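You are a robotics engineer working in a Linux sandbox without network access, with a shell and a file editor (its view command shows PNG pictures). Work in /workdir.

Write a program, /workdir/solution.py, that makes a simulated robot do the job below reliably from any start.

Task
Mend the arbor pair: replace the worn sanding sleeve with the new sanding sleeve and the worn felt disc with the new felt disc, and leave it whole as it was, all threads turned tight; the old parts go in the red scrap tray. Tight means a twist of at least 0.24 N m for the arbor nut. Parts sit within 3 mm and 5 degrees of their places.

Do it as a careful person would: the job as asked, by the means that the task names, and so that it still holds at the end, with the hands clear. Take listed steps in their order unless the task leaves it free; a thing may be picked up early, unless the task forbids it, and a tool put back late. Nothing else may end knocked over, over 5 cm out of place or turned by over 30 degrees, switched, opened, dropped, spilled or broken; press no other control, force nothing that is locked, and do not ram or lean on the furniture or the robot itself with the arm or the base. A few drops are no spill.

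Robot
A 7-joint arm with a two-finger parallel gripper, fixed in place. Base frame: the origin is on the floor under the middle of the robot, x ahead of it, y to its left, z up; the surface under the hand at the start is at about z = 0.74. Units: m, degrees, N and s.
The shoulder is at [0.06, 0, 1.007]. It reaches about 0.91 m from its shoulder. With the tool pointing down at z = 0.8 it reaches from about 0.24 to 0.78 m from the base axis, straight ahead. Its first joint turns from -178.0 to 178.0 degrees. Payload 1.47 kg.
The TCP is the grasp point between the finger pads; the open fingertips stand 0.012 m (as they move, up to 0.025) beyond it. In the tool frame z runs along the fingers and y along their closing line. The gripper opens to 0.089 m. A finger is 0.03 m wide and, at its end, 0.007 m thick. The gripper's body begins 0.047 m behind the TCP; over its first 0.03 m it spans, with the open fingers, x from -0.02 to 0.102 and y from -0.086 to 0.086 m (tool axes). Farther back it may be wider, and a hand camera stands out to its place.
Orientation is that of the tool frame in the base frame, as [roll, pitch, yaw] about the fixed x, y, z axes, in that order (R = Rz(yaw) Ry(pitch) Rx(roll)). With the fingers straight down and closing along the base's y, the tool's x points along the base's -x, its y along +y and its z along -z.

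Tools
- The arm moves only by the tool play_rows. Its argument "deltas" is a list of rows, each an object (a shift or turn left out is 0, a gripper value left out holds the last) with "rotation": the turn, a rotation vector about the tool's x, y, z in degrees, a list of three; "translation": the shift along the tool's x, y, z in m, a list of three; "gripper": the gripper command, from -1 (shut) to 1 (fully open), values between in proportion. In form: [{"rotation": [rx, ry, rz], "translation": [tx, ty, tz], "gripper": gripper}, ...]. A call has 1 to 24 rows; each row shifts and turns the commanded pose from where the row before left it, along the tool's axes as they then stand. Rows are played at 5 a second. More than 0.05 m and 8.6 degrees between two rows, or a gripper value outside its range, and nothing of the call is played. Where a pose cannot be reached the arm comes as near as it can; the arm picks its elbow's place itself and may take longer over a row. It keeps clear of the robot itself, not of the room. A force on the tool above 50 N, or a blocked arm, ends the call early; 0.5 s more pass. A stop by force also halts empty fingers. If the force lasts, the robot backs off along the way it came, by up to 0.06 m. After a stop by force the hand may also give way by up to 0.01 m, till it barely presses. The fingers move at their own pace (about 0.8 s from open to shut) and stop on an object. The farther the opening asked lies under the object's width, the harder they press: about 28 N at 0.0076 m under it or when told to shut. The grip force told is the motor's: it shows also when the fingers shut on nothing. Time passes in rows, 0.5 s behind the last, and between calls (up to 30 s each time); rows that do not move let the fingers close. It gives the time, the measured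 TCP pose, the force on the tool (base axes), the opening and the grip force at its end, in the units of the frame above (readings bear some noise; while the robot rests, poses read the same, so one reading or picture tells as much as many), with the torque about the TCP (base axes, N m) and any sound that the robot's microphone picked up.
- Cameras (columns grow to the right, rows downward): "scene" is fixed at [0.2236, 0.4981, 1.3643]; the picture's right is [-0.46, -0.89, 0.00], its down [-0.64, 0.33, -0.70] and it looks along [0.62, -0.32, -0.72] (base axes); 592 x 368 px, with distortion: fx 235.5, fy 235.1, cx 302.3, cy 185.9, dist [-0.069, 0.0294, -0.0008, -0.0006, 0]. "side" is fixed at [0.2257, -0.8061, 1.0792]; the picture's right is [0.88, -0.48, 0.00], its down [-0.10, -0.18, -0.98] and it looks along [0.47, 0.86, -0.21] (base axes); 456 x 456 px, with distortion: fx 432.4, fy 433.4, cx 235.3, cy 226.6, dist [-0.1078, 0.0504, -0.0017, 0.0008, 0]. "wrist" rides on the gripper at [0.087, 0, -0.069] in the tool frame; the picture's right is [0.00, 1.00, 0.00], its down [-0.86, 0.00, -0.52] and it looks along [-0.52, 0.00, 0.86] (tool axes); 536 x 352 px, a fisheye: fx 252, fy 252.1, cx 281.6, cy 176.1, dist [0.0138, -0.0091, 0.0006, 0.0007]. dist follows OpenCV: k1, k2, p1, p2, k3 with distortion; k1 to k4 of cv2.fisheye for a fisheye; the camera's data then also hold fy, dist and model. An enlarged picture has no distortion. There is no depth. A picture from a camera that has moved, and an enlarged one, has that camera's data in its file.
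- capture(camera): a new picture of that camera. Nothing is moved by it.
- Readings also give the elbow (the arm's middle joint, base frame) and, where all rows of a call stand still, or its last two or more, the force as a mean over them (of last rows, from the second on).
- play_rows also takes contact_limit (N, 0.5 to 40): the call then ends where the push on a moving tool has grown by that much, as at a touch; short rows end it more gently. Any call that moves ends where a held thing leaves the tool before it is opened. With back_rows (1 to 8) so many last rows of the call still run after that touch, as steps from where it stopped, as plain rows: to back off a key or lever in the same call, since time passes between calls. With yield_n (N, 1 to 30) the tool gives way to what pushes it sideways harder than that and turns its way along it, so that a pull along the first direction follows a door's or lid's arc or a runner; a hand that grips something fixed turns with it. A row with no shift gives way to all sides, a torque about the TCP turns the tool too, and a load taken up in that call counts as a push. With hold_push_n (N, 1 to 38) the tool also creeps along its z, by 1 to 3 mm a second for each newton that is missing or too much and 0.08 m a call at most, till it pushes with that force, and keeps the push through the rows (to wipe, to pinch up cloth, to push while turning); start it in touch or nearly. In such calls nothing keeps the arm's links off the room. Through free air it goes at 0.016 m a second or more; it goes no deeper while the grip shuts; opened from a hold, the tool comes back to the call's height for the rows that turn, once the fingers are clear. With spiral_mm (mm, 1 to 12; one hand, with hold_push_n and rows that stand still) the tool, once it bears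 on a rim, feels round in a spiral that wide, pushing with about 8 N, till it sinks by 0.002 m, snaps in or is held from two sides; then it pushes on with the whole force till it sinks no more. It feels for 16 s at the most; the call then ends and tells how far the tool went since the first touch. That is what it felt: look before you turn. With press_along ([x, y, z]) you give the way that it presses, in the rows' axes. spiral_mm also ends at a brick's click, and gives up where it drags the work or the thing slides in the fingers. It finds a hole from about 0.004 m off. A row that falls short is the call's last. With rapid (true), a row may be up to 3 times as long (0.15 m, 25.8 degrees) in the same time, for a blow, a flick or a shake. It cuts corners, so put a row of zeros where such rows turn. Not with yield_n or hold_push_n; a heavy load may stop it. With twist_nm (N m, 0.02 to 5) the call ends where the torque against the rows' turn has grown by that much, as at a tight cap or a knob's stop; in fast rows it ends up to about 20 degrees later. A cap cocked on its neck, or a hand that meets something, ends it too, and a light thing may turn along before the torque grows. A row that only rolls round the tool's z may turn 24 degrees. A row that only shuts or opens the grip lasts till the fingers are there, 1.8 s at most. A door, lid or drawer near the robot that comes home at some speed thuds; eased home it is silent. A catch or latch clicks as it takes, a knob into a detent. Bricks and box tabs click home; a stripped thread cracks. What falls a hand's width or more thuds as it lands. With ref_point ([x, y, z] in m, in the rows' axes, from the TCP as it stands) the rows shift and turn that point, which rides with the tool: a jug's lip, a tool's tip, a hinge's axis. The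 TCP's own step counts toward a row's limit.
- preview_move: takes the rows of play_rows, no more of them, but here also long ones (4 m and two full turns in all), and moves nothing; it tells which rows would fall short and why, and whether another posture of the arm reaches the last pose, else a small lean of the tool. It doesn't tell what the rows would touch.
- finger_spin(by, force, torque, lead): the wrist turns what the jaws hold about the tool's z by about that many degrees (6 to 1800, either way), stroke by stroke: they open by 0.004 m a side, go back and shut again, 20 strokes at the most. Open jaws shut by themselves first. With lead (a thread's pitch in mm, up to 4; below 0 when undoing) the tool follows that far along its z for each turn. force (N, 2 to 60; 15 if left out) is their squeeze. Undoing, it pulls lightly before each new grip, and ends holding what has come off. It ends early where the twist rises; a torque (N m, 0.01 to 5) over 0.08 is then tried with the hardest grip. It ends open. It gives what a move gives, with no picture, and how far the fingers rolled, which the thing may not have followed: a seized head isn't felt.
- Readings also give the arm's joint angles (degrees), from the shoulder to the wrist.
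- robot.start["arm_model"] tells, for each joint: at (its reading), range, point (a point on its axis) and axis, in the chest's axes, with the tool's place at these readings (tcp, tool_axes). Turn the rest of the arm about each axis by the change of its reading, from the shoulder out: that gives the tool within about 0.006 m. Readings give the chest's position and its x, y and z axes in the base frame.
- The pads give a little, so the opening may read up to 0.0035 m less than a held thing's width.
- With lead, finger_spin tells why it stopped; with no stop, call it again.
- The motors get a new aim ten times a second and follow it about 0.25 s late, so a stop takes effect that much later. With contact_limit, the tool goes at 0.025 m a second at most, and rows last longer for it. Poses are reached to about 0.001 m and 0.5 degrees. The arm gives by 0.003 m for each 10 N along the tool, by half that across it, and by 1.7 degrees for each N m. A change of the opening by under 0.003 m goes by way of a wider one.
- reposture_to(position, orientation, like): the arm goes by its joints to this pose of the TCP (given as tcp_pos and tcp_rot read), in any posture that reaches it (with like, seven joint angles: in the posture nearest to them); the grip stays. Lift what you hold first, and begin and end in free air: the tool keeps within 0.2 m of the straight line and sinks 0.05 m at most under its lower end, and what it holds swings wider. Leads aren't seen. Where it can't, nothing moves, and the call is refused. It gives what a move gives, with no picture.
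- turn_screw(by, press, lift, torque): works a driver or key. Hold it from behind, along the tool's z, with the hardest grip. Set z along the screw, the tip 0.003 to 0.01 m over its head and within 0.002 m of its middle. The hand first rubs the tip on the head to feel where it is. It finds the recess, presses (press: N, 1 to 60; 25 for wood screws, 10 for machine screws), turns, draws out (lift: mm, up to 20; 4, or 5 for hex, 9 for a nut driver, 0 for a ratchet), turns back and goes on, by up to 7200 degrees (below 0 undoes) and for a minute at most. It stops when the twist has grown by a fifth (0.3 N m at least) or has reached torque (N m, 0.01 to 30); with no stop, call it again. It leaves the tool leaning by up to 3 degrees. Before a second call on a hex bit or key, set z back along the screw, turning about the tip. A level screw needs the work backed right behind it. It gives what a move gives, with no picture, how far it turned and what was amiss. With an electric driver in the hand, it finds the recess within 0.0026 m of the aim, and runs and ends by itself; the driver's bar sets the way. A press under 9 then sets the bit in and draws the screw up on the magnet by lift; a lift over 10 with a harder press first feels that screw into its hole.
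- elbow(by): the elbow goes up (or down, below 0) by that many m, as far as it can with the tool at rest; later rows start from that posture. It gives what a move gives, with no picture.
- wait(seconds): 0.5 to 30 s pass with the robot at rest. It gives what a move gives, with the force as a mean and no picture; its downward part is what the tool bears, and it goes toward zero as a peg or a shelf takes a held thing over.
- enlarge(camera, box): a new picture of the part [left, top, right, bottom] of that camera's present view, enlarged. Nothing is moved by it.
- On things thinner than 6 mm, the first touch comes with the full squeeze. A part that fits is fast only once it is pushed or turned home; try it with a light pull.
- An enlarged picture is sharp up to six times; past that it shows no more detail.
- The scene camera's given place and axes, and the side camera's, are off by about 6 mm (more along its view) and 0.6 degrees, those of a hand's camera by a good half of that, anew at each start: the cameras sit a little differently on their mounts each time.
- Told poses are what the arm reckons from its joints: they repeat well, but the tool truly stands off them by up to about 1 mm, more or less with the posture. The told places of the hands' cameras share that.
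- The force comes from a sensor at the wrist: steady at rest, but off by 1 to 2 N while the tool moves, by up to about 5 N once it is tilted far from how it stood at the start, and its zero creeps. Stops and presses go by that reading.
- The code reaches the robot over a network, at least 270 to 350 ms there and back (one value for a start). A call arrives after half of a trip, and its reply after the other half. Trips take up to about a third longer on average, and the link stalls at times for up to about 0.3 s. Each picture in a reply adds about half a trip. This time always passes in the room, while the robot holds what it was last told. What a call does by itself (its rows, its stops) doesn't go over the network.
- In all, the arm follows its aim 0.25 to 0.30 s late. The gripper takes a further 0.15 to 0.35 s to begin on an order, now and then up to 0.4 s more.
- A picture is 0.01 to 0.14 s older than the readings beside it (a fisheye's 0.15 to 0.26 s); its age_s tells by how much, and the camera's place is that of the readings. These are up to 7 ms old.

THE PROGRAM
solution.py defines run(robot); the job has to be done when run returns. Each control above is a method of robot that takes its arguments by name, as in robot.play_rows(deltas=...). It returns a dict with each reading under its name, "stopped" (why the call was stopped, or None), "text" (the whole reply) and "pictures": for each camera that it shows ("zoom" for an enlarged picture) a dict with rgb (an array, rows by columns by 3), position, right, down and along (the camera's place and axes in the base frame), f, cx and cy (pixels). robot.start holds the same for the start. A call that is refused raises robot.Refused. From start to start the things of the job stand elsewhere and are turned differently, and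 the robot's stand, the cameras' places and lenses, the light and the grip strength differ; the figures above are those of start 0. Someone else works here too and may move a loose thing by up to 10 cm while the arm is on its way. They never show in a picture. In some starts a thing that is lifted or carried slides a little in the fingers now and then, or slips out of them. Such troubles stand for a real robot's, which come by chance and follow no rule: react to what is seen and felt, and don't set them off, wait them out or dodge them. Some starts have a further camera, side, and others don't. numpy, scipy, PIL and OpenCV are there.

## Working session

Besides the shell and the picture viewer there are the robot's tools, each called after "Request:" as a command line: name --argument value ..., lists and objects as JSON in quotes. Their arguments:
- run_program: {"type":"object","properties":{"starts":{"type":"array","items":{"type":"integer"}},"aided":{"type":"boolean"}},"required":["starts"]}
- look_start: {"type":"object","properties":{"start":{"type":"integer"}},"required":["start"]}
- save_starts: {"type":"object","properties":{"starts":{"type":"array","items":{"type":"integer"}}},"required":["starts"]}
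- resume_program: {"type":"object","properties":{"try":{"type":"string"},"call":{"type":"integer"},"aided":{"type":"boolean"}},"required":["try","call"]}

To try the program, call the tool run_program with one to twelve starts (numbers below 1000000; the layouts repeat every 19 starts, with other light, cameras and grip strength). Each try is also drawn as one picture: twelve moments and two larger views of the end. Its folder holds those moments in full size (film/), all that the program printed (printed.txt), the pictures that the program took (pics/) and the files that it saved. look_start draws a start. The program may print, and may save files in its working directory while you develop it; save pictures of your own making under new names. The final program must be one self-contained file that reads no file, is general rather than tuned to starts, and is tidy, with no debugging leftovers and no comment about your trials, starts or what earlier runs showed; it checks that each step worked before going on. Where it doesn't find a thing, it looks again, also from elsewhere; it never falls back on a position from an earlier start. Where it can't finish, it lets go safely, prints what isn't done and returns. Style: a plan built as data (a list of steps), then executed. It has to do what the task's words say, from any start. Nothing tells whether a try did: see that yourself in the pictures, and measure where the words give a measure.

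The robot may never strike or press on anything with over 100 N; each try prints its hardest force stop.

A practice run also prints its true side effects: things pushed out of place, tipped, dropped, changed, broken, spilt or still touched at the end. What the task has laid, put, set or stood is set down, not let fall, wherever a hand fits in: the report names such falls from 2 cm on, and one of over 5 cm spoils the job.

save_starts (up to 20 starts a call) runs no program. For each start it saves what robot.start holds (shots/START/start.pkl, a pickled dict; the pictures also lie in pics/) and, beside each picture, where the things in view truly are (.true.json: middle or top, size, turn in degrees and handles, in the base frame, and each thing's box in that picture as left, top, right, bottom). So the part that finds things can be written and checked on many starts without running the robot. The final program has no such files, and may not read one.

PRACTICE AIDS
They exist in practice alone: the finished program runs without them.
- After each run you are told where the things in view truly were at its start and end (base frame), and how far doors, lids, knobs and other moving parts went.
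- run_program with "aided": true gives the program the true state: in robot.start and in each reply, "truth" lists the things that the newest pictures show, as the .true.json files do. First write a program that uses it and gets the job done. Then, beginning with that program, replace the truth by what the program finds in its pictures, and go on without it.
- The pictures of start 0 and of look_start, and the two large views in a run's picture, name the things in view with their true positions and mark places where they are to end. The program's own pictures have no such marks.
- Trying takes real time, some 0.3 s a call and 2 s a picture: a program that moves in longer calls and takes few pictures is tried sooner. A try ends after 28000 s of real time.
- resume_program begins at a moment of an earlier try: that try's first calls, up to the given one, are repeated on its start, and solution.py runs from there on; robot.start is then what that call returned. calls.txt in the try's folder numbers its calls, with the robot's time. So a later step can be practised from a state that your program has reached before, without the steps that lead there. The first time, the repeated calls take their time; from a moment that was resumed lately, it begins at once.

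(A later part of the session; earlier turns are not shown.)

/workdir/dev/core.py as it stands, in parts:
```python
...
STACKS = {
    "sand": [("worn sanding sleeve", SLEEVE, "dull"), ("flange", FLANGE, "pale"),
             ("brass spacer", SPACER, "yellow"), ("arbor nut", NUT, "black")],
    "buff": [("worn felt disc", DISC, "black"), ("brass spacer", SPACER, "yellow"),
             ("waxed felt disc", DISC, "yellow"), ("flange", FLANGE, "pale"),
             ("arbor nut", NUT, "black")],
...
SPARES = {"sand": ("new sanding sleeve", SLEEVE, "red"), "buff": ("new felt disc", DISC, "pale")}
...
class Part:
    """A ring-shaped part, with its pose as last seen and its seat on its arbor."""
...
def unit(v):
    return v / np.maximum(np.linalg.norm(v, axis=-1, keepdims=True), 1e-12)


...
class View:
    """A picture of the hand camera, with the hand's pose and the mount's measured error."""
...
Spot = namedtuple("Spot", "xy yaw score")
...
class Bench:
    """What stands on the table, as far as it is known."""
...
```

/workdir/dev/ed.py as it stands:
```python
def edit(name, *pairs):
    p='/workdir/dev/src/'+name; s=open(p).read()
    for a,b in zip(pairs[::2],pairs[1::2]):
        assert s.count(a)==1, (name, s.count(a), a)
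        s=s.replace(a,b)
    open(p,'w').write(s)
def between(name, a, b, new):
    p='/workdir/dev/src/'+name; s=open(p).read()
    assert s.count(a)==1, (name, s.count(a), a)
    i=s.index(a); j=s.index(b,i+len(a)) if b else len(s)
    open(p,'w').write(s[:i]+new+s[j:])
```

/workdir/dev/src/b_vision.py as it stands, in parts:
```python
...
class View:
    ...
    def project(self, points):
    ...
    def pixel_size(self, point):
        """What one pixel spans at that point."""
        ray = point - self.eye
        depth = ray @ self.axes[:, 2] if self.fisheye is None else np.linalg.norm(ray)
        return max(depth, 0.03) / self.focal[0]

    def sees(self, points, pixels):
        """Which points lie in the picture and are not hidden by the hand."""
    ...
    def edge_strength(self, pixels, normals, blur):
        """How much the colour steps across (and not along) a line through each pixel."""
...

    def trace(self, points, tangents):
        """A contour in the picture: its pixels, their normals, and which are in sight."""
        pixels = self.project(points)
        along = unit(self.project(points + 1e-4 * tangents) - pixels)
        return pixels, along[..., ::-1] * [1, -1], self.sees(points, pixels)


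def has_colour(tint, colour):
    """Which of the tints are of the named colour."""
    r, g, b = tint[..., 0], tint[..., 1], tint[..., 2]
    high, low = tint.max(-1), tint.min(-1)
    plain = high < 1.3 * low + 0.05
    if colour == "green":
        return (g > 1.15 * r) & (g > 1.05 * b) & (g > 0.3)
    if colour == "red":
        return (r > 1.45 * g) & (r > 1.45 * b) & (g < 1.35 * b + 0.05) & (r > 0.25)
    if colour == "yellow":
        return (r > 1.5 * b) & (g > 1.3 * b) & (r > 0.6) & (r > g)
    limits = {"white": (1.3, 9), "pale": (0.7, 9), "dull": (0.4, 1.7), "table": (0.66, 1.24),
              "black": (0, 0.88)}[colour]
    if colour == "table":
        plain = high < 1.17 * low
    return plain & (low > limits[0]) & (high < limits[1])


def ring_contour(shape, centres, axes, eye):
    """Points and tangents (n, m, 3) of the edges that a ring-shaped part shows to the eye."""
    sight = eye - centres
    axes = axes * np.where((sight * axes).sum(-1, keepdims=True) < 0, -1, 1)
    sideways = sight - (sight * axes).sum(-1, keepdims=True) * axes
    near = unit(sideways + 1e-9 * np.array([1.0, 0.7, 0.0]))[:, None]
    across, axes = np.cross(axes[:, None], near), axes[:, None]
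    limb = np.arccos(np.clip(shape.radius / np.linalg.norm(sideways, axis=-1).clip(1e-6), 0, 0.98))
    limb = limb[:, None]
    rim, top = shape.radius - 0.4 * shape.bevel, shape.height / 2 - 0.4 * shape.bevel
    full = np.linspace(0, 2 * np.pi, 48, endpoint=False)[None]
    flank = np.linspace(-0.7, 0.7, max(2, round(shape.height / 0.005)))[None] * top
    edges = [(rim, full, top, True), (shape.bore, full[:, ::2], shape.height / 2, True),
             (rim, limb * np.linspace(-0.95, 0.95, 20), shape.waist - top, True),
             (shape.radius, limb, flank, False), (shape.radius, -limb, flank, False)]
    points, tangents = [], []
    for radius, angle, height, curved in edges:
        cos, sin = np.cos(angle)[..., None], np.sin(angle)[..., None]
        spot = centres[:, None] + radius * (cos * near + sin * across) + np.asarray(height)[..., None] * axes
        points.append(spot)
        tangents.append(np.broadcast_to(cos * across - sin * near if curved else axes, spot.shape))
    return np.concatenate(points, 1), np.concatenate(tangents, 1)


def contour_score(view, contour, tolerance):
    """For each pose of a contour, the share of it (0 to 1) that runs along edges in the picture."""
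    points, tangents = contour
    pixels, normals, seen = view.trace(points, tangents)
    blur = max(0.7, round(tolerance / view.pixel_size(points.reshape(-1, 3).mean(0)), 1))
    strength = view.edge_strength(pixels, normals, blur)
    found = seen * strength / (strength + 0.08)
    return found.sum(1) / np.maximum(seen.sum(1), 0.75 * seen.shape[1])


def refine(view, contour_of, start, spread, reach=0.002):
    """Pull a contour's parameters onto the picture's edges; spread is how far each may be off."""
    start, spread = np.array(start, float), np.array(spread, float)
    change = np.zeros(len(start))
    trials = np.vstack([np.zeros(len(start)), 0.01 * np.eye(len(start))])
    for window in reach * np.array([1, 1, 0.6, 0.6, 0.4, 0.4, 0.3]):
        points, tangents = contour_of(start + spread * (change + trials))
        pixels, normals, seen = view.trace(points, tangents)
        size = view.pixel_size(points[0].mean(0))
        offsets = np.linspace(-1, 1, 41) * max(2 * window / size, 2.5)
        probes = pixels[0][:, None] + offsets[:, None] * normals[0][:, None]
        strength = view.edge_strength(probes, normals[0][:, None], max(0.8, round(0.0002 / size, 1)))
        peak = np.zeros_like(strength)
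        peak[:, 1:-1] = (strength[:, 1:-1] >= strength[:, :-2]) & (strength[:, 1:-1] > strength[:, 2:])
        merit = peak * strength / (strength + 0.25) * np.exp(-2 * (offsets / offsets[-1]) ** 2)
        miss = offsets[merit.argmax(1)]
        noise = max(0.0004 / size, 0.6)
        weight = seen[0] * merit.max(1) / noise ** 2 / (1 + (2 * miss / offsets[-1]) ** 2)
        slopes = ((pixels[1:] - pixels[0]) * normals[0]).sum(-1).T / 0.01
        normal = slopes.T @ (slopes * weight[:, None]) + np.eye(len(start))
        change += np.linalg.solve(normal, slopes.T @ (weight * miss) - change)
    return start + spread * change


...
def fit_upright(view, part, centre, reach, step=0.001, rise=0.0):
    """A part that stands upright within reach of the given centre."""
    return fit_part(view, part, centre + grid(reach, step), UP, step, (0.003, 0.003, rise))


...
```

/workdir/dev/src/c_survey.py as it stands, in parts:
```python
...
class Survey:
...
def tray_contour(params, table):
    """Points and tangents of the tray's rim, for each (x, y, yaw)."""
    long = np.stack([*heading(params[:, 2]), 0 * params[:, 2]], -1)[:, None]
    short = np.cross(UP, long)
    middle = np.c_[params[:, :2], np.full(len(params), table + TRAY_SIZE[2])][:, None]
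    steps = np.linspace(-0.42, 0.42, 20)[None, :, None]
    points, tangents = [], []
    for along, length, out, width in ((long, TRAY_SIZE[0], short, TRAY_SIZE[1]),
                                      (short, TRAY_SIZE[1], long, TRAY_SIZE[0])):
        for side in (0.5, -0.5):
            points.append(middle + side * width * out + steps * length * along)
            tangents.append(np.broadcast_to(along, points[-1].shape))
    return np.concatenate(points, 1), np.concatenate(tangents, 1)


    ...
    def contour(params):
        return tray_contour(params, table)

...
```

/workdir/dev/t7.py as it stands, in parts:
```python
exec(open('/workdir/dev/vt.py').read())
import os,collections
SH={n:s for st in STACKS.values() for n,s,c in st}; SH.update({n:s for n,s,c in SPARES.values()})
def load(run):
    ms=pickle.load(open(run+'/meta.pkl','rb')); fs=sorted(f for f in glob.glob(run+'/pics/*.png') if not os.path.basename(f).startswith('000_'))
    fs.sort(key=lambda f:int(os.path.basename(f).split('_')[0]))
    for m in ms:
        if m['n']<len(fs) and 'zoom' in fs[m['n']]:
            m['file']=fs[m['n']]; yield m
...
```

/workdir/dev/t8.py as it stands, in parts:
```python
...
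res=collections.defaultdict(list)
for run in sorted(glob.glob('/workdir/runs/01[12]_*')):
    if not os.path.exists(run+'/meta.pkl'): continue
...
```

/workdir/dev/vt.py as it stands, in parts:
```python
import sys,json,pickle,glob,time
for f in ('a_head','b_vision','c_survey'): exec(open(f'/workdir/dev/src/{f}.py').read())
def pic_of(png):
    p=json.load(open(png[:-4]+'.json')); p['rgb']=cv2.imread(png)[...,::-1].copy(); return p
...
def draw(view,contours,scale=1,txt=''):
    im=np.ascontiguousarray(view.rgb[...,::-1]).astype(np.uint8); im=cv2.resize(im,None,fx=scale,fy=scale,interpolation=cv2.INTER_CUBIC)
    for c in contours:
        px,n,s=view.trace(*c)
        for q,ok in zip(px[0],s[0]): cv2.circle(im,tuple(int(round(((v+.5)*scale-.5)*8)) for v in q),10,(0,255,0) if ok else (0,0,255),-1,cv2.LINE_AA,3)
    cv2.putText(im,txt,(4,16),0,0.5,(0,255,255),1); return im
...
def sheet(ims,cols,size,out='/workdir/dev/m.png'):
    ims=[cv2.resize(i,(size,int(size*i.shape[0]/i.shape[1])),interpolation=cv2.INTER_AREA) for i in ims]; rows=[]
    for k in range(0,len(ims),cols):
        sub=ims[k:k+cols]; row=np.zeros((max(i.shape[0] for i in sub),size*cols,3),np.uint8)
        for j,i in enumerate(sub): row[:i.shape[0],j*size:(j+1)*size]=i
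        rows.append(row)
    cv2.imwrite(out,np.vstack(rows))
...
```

Request:
run_program --starts '[39,42,44,47,49,52,54]' --aided true

```text
start 39: the program ran to its end; ended at 683 s after 315 calls; force stops 0; side effects: arbor worn felt was dropped, not set down; picture: runs/016_start39/film.png
truly, at the start (base frame, m): new sanding sleeve middle [0.408, 0.263, 0.759], turned -8.0 degrees; new felt disc middle [0.63, 0.085, 0.748], turned 84.0 degrees; waxed felt disc middle [0.56, -0.16, 0.804], turned -90.0 degrees; flange middle [0.56, -0.02, 0.81], turned -90.0 degrees; brass spacer middle [0.56, -0.02, 0.82], turned -90.0 degrees; flange middle [0.56, -0.16, 0.816], turned -90.0 degrees; brass spacer middle [0.56, -0.16, 0.79], turned -90.0 degrees; arbor nut middle [0.56, -0.02, 0.833], turned -90.0 degrees; arbor nut middle [0.56, -0.16, 0.827], turned -90.0 degrees; worn sanding sleeve middle [0.56, -0.02, 0.787], turned -90.0 degrees; worn felt disc middle [0.56, -0.16, 0.776], turned -90.0 degrees; arbor scrap top [0.468, -0.33, 0.744], turned -67.0 degrees; red scrap tray middle [0.468, -0.33, 0.76], turned -67.0 degrees
truly, at the end (base frame, m): new sanding sleeve middle [0.602, -0.383, 0.765], turned -96.0 degrees; new felt disc middle [0.501, -0.06, 0.756], turned 26.0 degrees; waxed felt disc middle [0.696, -0.225, 0.748], turned -148.0 degrees; flange middle [0.677, 0.011, 0.744], turned -92.0 degrees; brass spacer middle [0.645, -0.092, 0.746], turned 62.0 degrees; flange middle [0.685, -0.022, 0.75], turned -106.0 degrees; brass spacer middle [0.742, -0.166, 0.755], turned -71.0 degrees; arbor nut middle [0.078, -0.175, 0.053], turned -67.0 degrees; arbor nut middle [0.579, -0.271, 0.747], turned 124.0 degrees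; worn sanding sleeve middle [0.583, -0.269, 0.759], turned -138.0 degrees; worn felt disc middle [0.557, -0.082, 0.762], turned -130.0 degrees; arbor scrap top [0.468, -0.33, 0.744], turned -67.0 degrees; leaflet middle [0.855, -0.102, 0.873], turned -91.0 degrees; red scrap tray middle [0.468, -0.33, 0.76], turned -67.0 degrees
or nut ([0.078, -0.175, 0.053], 180); spacer ([0.645, -0.092, 0.746], 0); flange ([0.677, 0.011, 0.744], 0); sleeve ([0.564, -0.227, 0.762], 8); sleeve ([0.602, -0.383, 0.765], 90); t disc ([0.501, -0.06, 0.756], 16); or nut ([0.579, -0.271, 0.747], 180); flange ([0.685, -0.022, 0.75], 14); t disc ([0.696, -0.225, 0.748], 0); spacer ([0.742, -0.166, 0.755], 90); t disc ([0.557, -0.082, 0.762], 0);

start 42: the program ran to its end; ended at 721 s after 322 calls; force stops 0; side effects: none; picture: runs/016_start42/film.png
truly, at the start (base frame, m): new sanding sleeve middle [0.686, -0.426, 0.759], turned 177.0 degrees; new felt disc middle [0.587, -0.475, 0.748], turned 9.0 degrees; waxed felt disc middle [0.389, -0.545, 0.804], turned -135.0 degrees; flange middle [0.488, -0.446, 0.81], turned -135.0 degrees; brass spacer middle [0.488, -0.446, 0.82], turned -135.0 degrees; flange middle [0.389, -0.545, 0.816], turned -135.0 degrees; brass spacer middle [0.389, -0.545, 0.79], turned -135.0 degrees; arbor nut middle [0.488, -0.446, 0.833], turned -135.0 degrees; arbor nut middle [0.389, -0.545, 0.827], turned -135.0 degrees; worn sanding sleeve middle [0.488, -0.446, 0.787], turned -135.0 degrees; worn felt disc middle [0.389, -0.545, 0.776], turned -135.0 degrees; arbor scrap top [0.275, -0.669, 0.744], turned -119.0 degrees
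truly, at the end (base frame, m): new sanding sleeve middle [0.547, -0.634, 0.765], turned 151.0 degrees; new felt disc middle [0.372, -0.368, 0.748], turned -106.0 degrees; waxed felt disc middle [0.507, -0.307, 0.748], turned -136.0 degrees; flange middle [0.393, -0.448, 0.744], turned 175.0 degrees; brass spacer middle [0.325, -0.485, 0.746], turned 78.0 degrees; flange middle [0.436, -0.355, 0.744], turned 157.0 degrees; brass spacer middle [0.387, -0.43, 0.754], turned 137.0 degrees; arbor nut middle [0.428, -0.411, 0.747], turned -127.0 degrees; arbor nut middle [0.504, -0.565, 0.747], turned -133.0 degrees; worn sanding sleeve middle [0.441, -0.468, 0.779], turned -177.0 degrees; worn felt disc middle [0.432, -0.348, 0.756], turned 166.0 degrees; arbor scrap top [0.275, -0.669, 0.744], turned -119.0 degrees; leaflet middle [0.676, -0.673, 0.873], turned -134.0 degrees
or nut ([0.428, -0.411, 0.747], 0); spacer ([0.325, -0.485, 0.746], 180); flange ([0.393, -0.446, 0.744], 180); sleeve ([0.441, -0.468, 0.779], 17); sleeve ([0.547, -0.634, 0.765], 90); t disc ([0.372, -0.376, 0.748], 0); or nut ([0.504, -0.565, 0.747], 180); flange ([0.436, -0.355, 0.744], 0); t disc ([0.507, -0.307, 0.748], 0); spacer ([0.387, -0.43, 0.754], 0); t disc ([0.432, -0.348, 0.756], 0);

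start 44: the program ran to its end; ended at 702 s after 318 calls; force stops 0; side effects: arbor spacer0 on the floor; arbor spacer1 on the floor; arbor worn felt was dropped, not set down; picture: runs/016_start44/film.png
truly, at the start (base frame, m): new sanding sleeve middle [0.602, 0.209, 0.759], turned 13.0 degrees; new felt disc middle [0.744, 0.37, 0.748], turned -65.0 degrees; waxed felt disc middle [0.56, -0.06, 0.804], turned -90.0 degrees; flange middle [0.56, 0.08, 0.81], turned -90.0 degrees; brass spacer middle [0.56, 0.08, 0.82], turned -90.0 degrees; flange middle [0.56, -0.06, 0.816], turned -90.0 degrees; brass spacer middle [0.56, -0.06, 0.79], turned -90.0 degrees; arbor nut middle [0.56, 0.08, 0.833], turned -90.0 degrees; arbor nut middle [0.56, -0.06, 0.827], turned -90.0 degrees; worn sanding sleeve middle [0.56, 0.08, 0.787], turned -90.0 degrees; worn felt disc middle [0.56, -0.06, 0.776], turned -90.0 degrees; arbor scrap top [0.515, -0.252, 0.744], turned -89.0 degrees; red scrap tray middle [0.515, -0.252, 0.76], turned -89.0 degrees; leaflet middle [0.761, -0.043, 0.873], turned -95.0 degrees
truly, at the end (base frame, m): new sanding sleeve middle [0.64, 0.216, 0.759], turned -165.0 degrees; new felt disc middle [0.365, 0.131, 0.769], turned 142.0 degrees; waxed felt disc middle [0.441, 0.078, 0.748], turned 60.0 degrees; flange middle [0.549, -0.14, 0.747], turned -139.0 degrees; brass spacer middle [0.343, 1.091, 0.015], turned 94.0 degrees; flange middle [0.477, -0.086, 0.744], turned -23.0 degrees; brass spacer middle [0.382, 1.318, 0.015], turned -84.0 degrees; arbor nut middle [0.38, -0.035, 0.757], turned 149.0 degrees; arbor nut middle [0.66, 0.13, 0.747], turned -60.0 degrees; worn sanding sleeve middle [0.546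, 0.185, 0.759], turned -92.0 degrees; worn felt disc middle [0.614, 0.05, 0.756], turned -148.0 degrees; arbor scrap top [0.515, -0.252, 0.744], turned -89.0 degrees; leaflet middle [0.761, -0.044, 0.873], turned -95.0 degrees; red scrap tray middle [0.515, -0.252, 0.76], turned -89.0 degrees
or nut ([0.38, -0.035, 0.757], 90); spacer ([0.343, 1.091, 0.015], 90); flange ([0.549, -0.14, 0.747], 8); sleeve ([0.546, 0.185, 0.759], 0); sleeve ([0.64, 0.216, 0.759], 0); t disc ([0.365, 0.131, 0.769], 90); or nut ([0.66, 0.13, 0.747], 0); flange ([0.477, -0.086, 0.744], 180); t disc ([0.5, 0.039, 0.755], 15); spacer ([0.382, 1.318, 0.015], 90); t disc ([0.614, 0.05, 0.756], 18);

start 47: the program ran to its end; ended at 245 s after 110 calls; force stops 0; side effects: none; picture: runs/016_start47/film.png
truly, at the start (base frame, m): new sanding sleeve middle [0.568, 0.247, 0.759], turned 141.0 degrees; new felt disc middle [0.447, 0.052, 0.748], turned -75.0 degrees; waxed felt disc middle [0.56, -0.06, 0.804], turned -90.0 degrees; flange middle [0.56, 0.08, 0.81], turned -90.0 degrees; brass spacer middle [0.56, 0.08, 0.82], turned -90.0 degrees; flange middle [0.56, -0.06, 0.816], turned -90.0 degrees; brass spacer middle [0.56, -0.06, 0.79], turned -90.0 degrees; arbor nut middle [0.56, 0.08, 0.833], turned -90.0 degrees; arbor nut middle [0.56, -0.06, 0.827], turned -90.0 degrees; worn sanding sleeve middle [0.56, 0.08, 0.787], turned -90.0 degrees; worn felt disc middle [0.56, -0.06, 0.776], turned -90.0 degrees; arbor scrap top [0.614, -0.226, 0.744], turned -83.0 degrees; red scrap tray middle [0.614, -0.226, 0.76], turned -83.0 degrees
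truly, at the end (base frame, m): new sanding sleeve middle [0.568, 0.247, 0.759], turned 141.0 degrees; new felt disc middle [0.447, 0.052, 0.748], turned -75.0 degrees; waxed felt disc middle [0.56, -0.06, 0.804], turned -90.0 degrees; flange middle [0.56, 0.08, 0.81], turned -90.0 degrees; brass spacer middle [0.574, 0.064, 0.82], turned -111.0 degrees; flange middle [0.56, -0.06, 0.816], turned -90.0 degrees; brass spacer middle [0.56, -0.06, 0.79], turned -90.0 degrees; arbor nut middle [0.508, -0.006, 0.757], turned -178.0 degrees; arbor nut middle [0.56, -0.06, 0.827], turned -90.0 degrees; worn sanding sleeve middle [0.56, 0.08, 0.787], turned -90.0 degrees; worn felt disc middle [0.56, -0.06, 0.776], turned -90.0 degrees; arbor scrap top [0.614, -0.226, 0.744], turned -83.0 degrees; leaflet middle [0.85, 0.027, 0.873], turned -94.0 degrees; red scrap tray middle [0.614, -0.226, 0.76], turned -83.0 degrees
or nut ([0.508, -0.006, 0.757], 90); spacer ([0.574, 0.064, 0.82], 0);

start 49: the program ran to its end; ended at 687 s after 317 calls; force stops 0; side effects: none; picture: runs/016_start49/film.png
truly, at the start (base frame, m): new sanding sleeve middle [0.338, -0.357, 0.759], turned 50.0 degrees; new felt disc middle [0.586, -0.294, 0.748], turned 25.0 degrees; waxed felt disc middle [0.389, -0.474, 0.804], turned -135.0 degrees; flange middle [0.488, -0.375, 0.81], turned -135.0 degrees; brass spacer middle [0.488, -0.375, 0.82], turned -135.0 degrees; flange middle [0.389, -0.474, 0.816], turned -135.0 degrees; brass spacer middle [0.389, -0.474, 0.79], turned -135.0 degrees; arbor nut middle [0.488, -0.375, 0.833], turned -135.0 degrees; arbor nut middle [0.389, -0.474, 0.827], turned -135.0 degrees; worn sanding sleeve middle [0.488,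 -0.375, 0.787], turned -135.0 degrees; worn felt disc middle [0.389, -0.474, 0.776], turned -135.0 degrees; arbor scrap top [0.251, -0.66, 0.744], turned -132.0 degrees; red scrap tray middle [0.251, -0.66, 0.76], turned -132.0 degrees
truly, at the end (base frame, m): new sanding sleeve middle [0.37, -0.396, 0.759], turned 35.0 degrees; new felt disc middle [0.524, -0.467, 0.748], turned -65.0 degrees; waxed felt disc middle [0.291, -0.433, 0.748], turned 147.0 degrees; flange middle [0.419, -0.348, 0.744], turned -179.0 degrees; brass spacer middle [0.386, -0.307, 0.746], turned 178.0 degrees; flange middle [0.57, -0.509, 0.744], turned -79.0 degrees; brass spacer middle [0.649, -0.356, 0.746], turned -136.0 degrees; arbor nut middle [0.336, -0.3, 0.747], turned 115.0 degrees; arbor nut middle [0.661, -0.41, 0.747], turned 139.0 degrees; worn sanding sleeve middle [0.312, -0.484, 0.759], turned 171.0 degrees; worn felt disc middle [0.344, -0.331, 0.757], turned -137.0 degrees; arbor scrap top [0.251, -0.66, 0.744], turned -132.0 degrees; leaflet middle [0.605, -0.644, 0.873], turned -138.0 degrees; red scrap tray middle [0.251, -0.66, 0.76], turned -132.0 degrees
or nut ([0.336, -0.3, 0.747], 0); spacer ([0.386, -0.307, 0.746], 180); flange ([0.419, -0.348, 0.744], 0); sleeve ([0.31, -0.476, 0.759], 0); sleeve ([0.37, -0.396, 0.759], 180); t disc ([0.524, -0.467, 0.748], 0); or nut ([0.66, -0.409, 0.747], 0); flange ([0.57, -0.509, 0.744], 180); t disc ([0.291, -0.433, 0.748], 0); spacer ([0.649, -0.356, 0.746], 0); t disc ([0.344, -0.331, 0.757], 21);

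start 52: the program ran to its end; ended at 605 s after 263 calls; force stops 0; side effects: none; picture: runs/016_start52/film.png
truly, at the start (base frame, m): new sanding sleeve middle [0.734, 0.057, 0.759], turned -169.0 degrees; new felt disc middle [0.383, 0.156, 0.748], turned -77.0 degrees; waxed felt disc middle [0.56, -0.31, 0.804], turned -90.0 degrees; flange middle [0.56, -0.17, 0.81], turned -90.0 degrees; brass spacer middle [0.56, -0.17, 0.82], turned -90.0 degrees; flange middle [0.56, -0.31, 0.816], turned -90.0 degrees; brass spacer middle [0.56, -0.31, 0.79], turned -90.0 degrees; arbor nut middle [0.56, -0.17, 0.833], turned -90.0 degrees; arbor nut middle [0.56, -0.31, 0.827], turned -90.0 degrees; worn sanding sleeve middle [0.56, -0.17, 0.787], turned -90.0 degrees; worn felt disc middle [0.56, -0.31, 0.776], turned -90.0 degrees; arbor scrap top [0.47, -0.476, 0.744], turned -110.0 degrees
truly, at the end (base frame, m): 
or nut ([0.745, -0.069, 0.747], 180); spacer ([0.693, -0.24, 0.746], 180); flange ([0.452, -0.247, 0.744], 0); sleeve ([0.579, -0.293, 0.871], 0); sleeve ([0.734, 0.057, 0.759], 0); t disc ([0.383, 0.156, 0.748], 0); or nut ([0.56, -0.31, 0.827], 0);

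start 54: the program ran to its end; ended at 719 s after 314 calls; force stops 0; side effects: arbor flange0 on the floor; arbor worn sleeve was dropped, not set down; picture: runs/016_start54/film.png
truly, at the start (base frame, m): new sanding sleeve middle [0.602, 0.246, 0.759], turned 17.0 degrees; new felt disc middle [0.522, 0.344, 0.748], turned 94.0 degrees; waxed felt disc middle [0.56, -0.06, 0.804], turned -90.0 degrees; flange middle [0.56, 0.08, 0.81], turned -90.0 degrees; brass spacer middle [0.56, 0.08, 0.82], turned -90.0 degrees; flange middle [0.56, -0.06, 0.816], turned -90.0 degrees; brass spacer middle [0.56, -0.06, 0.79], turned -90.0 degrees; arbor nut middle [0.56, 0.08, 0.833], turned -90.0 degrees; arbor nut middle [0.56, -0.06, 0.827], turned -90.0 degrees; worn sanding sleeve middle [0.56, 0.08, 0.787], turned -90.0 degrees; worn felt disc middle [0.56, -0.06, 0.776], turned -90.0 degrees; arbor scrap top [0.622, -0.266, 0.744], turned -102.0 degrees
truly, at the end (base frame, m): new sanding sleeve middle [0.489, 0.098, 0.765], turned 86.0 degrees; new felt disc middle [0.684, 0.027, 0.748], turned 36.0 degrees; waxed felt disc middle [0.626, 0.025, 0.756], turned -152.0 degrees; flange middle [-1.628, 3.035, 0.025], turned 123.0 degrees; brass spacer middle [0.642, -0.017, 0.746], turned 15.0 degrees; flange middle [0.625, 0.041, 0.744], turned 54.0 degrees; brass spacer middle [0.595, 0.251, 0.746], turned 72.0 degrees; arbor nut middle [0.511, 0.168, 0.747], turned -65.0 degrees; arbor nut middle [0.606, -0.067, 0.756], turned -54.0 degrees; worn sanding sleeve middle [0.339, -0.645, 0.765], turned -98.0 degrees; worn felt disc middle [0.683, -0.141, 0.748], turned -152.0 degrees; arbor scrap top [0.622, -0.266, 0.744], turned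 -102.0 degrees; leaflet middle [0.846, -0.077, 0.873], turned -92.0 degrees; red scrap tray middle [0.622, -0.266, 0.76], turned -102.0 degrees
or nut ([0.511, 0.168, 0.747], 0); spacer ([0.642, -0.017, 0.746], 180); flange ([-1.628, 3.035, 0.025], 90); sleeve ([0.339, -0.645, 0.765], 90); sleeve ([0.489, 0.098, 0.765], 90); t disc ([0.64, -0.014, 0.76], 0); or nut ([0.606, -0.067, 0.756], 146); flange ([0.625, 0.041, 0.744], 180); t disc ([0.626, 0.025, 0.756], 180); spacer ([0.595, 0.251, 0.746], 180); t disc ([0.683, -0.141, 0.748], 0);
```

```bash
cd /workdir; cat > dev/t9.py <<'E'
import sys,json,pickle,glob,time,os,collections
for f in ('a_head','b_vision','c_survey','d_bench'): exec(open(f'/workdir/dev/src/{f}.py').read())
_v=open('/workdir/dev/vt.py').read(); exec(_v[_v.index('def pic_of'):])
def files(run):
    fs=[f for f in glob.glob(run+'/pics/*.png') if not os.path.basename(f).startswith('000_')]
    return sorted(fs,key=lambda f:int(os.path.basename(f).split('_')[0]))
def recs(pat='016_*'):
    for run in sorted(glob.glob('/workdir/runs/'+pat)):
        fs=files(run)
        for r in pickle.load(open(run+'/recs.pkl','rb')):
            r['file']=fs[r['n']]; r['run']=run; yield r
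def vw(m): return View(pic_of(m['file']),m['tcp'],m['tool'],m['opening'],m['mount'],m['grey'])
def bench_of(r):
    b=Bench(); s=r['bench']; b.table=s['table']; b.plate=Spot(*s['plate']); b.tray=Spot(*s['tray']); b.leaflet=s['leaflet'] and Spot(*s['leaflet'])
    for n,(xy,ps) in s['arbors'].items():
        b.arbors[n].xy=xy
        for k,(c,a) in ps.items(): b.arbors[n].parts[k].centre=c; b.arbors[n].parts[k].axis=a
    return b
E
python3 - <<'E'
exec(open('/workdir/dev/t9.py').read())
ims=[];seen=set()
for r in recs():
    t=r['truth']
    if r['kind']=='zoom' and (r['run'],r['key']) not in seen and (t['tilt'] not in (0,180) or 'nut' in t['name']):
        seen.add((r['run'],r['key'])); v=vw(r); ims.append(draw(v,[],1,f"{r['run'][-2:]} {t['name']} {t['tilt']}"))
print(len(ims),ims[0].shape); sheet(ims[:28],7,220)
E
```

```text
25 (536, 536, 3)
```

View /workdir/dev/m.png

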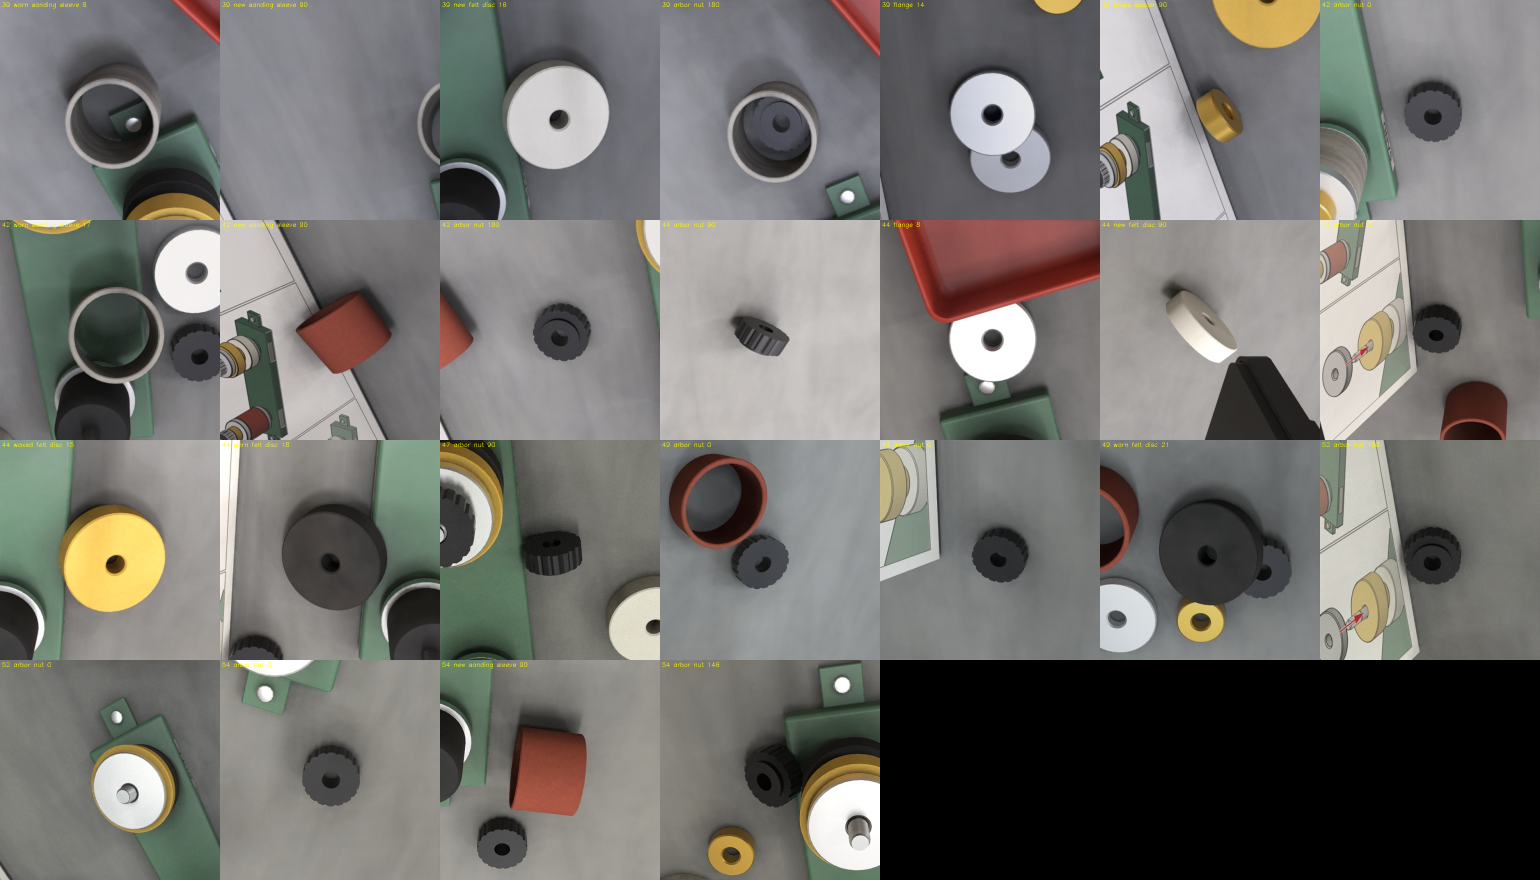

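```bash
cd /workdir; cp -r dev/src dev/src_015; cat > /tmp/e3.py <<'E'
exec(open('/workdir/dev/ed.py').read())
between('b_vision.py', '    def trace(', 'def has_colour', '''    def trace(self, points, tangents):
        """A contour in the picture: its pixels, their normals, the length each stands for, which are in sight."""
        pixels = self.project(points)
        along = self.project(points + 0.01 * tangents) - pixels
        return pixels, unit(along)[..., ::-1] * [1, -1], np.linalg.norm(along, axis=-1), self.sees(points, pixels)


''')
between('b_vision.py', 'def ring_contour', 'def refine', '''def ring_contour(shape, centres, axes, eye):
    """Points (n, m, 3) on the edges that a ring-shaped part shows to the eye, and their weighted tangents."""
    sight = eye - centres
    axes = axes * np.where((sight * axes).sum(-1, keepdims=True) < 0, -1, 1)
    sideways = sight - (sight * axes).sum(-1, keepdims=True) * axes
    facing = np.clip((unit(sight - shape.height / 2 * axes) * axes).sum(-1, keepdims=True) / 0.3 - 0.3, 0.01, 1)
    near = unit(sideways + 1e-9 * np.array([1.0, 0.7, 0.0]))[:, None]
    across, axes = np.cross(axes[:, None], near), axes[:, None]
    limb = np.arccos(np.clip(shape.radius / np.linalg.norm(sideways, axis=-1, keepdims=True).clip(1e-6), 0, 0.99))
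    rim, top = shape.radius - 0.4 * shape.bevel, shape.height / 2 - 0.4 * shape.bevel
    full = np.linspace(0, 2 * np.pi, 48, endpoint=False)[None]
    flank = np.linspace(-0.7, 0.7, 6)[None] * (top - shape.waist / 2) + shape.waist / 2
    side = 1.5 * shape.height / shape.radius * np.sin(limb)
    edges = [(rim, full, top, np.where(np.cos(full) > 0, facing, 1)),
             (shape.bore, full[:, ::2], shape.height / 2, facing),
             (rim, limb * np.linspace(-0.95, 0.95, 20), shape.waist - top, 0.7 * limb),
             (shape.radius, limb, flank, side), (shape.radius, -limb, flank, side)]
    points, tangents = [], []
    for radius, angle, height, weight in edges:
        cos, sin = np.cos(angle)[..., None], np.sin(angle)[..., None]
        points.append(centres[:, None] + radius * (cos * near + sin * across) + np.asarray(height)[..., None] * axes)
        along = axes if height is flank else cos * across - sin * near
        tangents.append(np.broadcast_to(0.01 * weight[..., None] * along, points[-1].shape))
    return np.concatenate(points, 1), np.concatenate(tangents, 1)


def contour_score(view, contour, tolerance):
    """For each pose of a contour, the share of it (0 to 1) that runs along edges in the picture."""
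    pixels, normals, lengths, seen = view.trace(*contour)
    blur = max(0.7, round(tolerance / view.pixel_size(contour[0].reshape(-1, 3).mean(0)), 1))
    strength = view.edge_strength(pixels, normals, blur)
    found = seen * lengths * strength / (strength + 0.08)
    return found.sum(1) / np.maximum((seen * lengths).sum(1), 0.75 * lengths.sum(1))


''')
edit('b_vision.py', '        pixels, normals, seen = view.trace(points, tangents)\n        size', '        pixels, normals, lengths, seen = view.trace(points, tangents)\n        size',
 'weight = seen[0] * merit.max(1) / noise', 'weight = seen[0] * lengths[0] / lengths[0].mean() * merit.max(1) / noise')
edit('c_survey.py','np.broadcast_to(along, points[-1].shape)','np.broadcast_to(0.1 * length * along, points[-1].shape)')
E
python3 /tmp/e3.py; sed -i 's/px,n,s=view.trace/px,n,_l,s=view.trace/' dev/vt.py
cat > dev/t10.py <<'E'
# regular close looks: old score vs new score
exec(open('/workdir/dev/t7.py').read())
COL={n:c for st in STACKS.values() for n,s,c in st}; COL.update({n:c for n,s,c in SPARES.values()})
res=collections.defaultdict(list)
for run in sorted(glob.glob('/workdir/runs/014_*'))[::2]:
    for m in load(run):
        t=m['truth']
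        if not t or m['kind']!='inspect' or np.linalg.norm(m['centre']-t['centre'])>0.003 or t['tilt']>2: continue
        v=vw(m); p=Part(m['part'],SH[m['part']],COL[m['part']],0)
        f=fit_upright(v,p,m['fits'][0][0],0.004)
        where='arbor' if t['centre'][2]>0.77 else 'table'
        res[m['part'],where].append([m['fits'][0][2],f.score,np.linalg.norm(f.centre-m['fits'][0][0])*1000])
for k in sorted(res):
    a=np.array(res[k]); print(k,len(a),'mean',a.mean(0),'min',a.min(0)[:2],'max',a.max(0)[2].round(2))
E
time python3 dev/t10.py
```

```text
('arbor nut', 'arbor') 23 mean [0.71 0.71 0.01] min [0.32 0.33] max 0.11
('arbor nut', 'table') 20 mean [0.79 0.79 0.01] min [0.78 0.78] max 0.02
('brass spacer', 'arbor') 20 mean [0.68 0.68 0.02] min [0.62 0.62] max 0.15
('brass spacer', 'table') 20 mean [0.84 0.84 0.04] min [0.83 0.82] max 0.14
('flange', 'arbor') 20 mean [0.73 0.72 0.02] min [0.68 0.68] max 0.04
('flange', 'table') 22 mean [0.79 0.79 0.1 ] min [0.76 0.78] max 0.55
('new felt disc', 'arbor') 5 mean [0.74 0.73 0.01] min [0.73 0.72] max 0.02
('new felt disc', 'table') 6 mean [0.87 0.87 0.02] min [0.84 0.85] max 0.03
('new sanding sleeve', 'arbor') 5 mean [0.83 0.82 0.02] min [0.82 0.81] max 0.03
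('new sanding sleeve', 'table') 7 mean [0.87 0.87 0.03] min [0.84 0.84] max 0.05
('waxed felt disc', 'arbor') 10 mean [0.71 0.71 0.03] min [0.7 0.7] max 0.07
('waxed felt disc', 'table') 10 mean [0.85 0.85 0.03] min [0.85 0.85] max 0.04
('worn felt disc', 'arbor') 5 mean [0.71 0.7  0.03] min [0.69 0.68] max 0.04
('worn felt disc', 'table') 5 mean [0.86 0.86 0.02] min [0.85 0.85] max 0.04
('worn sanding sleeve', 'arbor') 5 mean [0.71 0.71 0.03] min [0.68 0.69] max 0.04
('worn sanding sleeve', 'table') 5 mean [0.83 0.84 2.36] min [0.81 0.82] max 4.94
real	0m15.668s
user	0m13.112s
sys	0m2.576s
```

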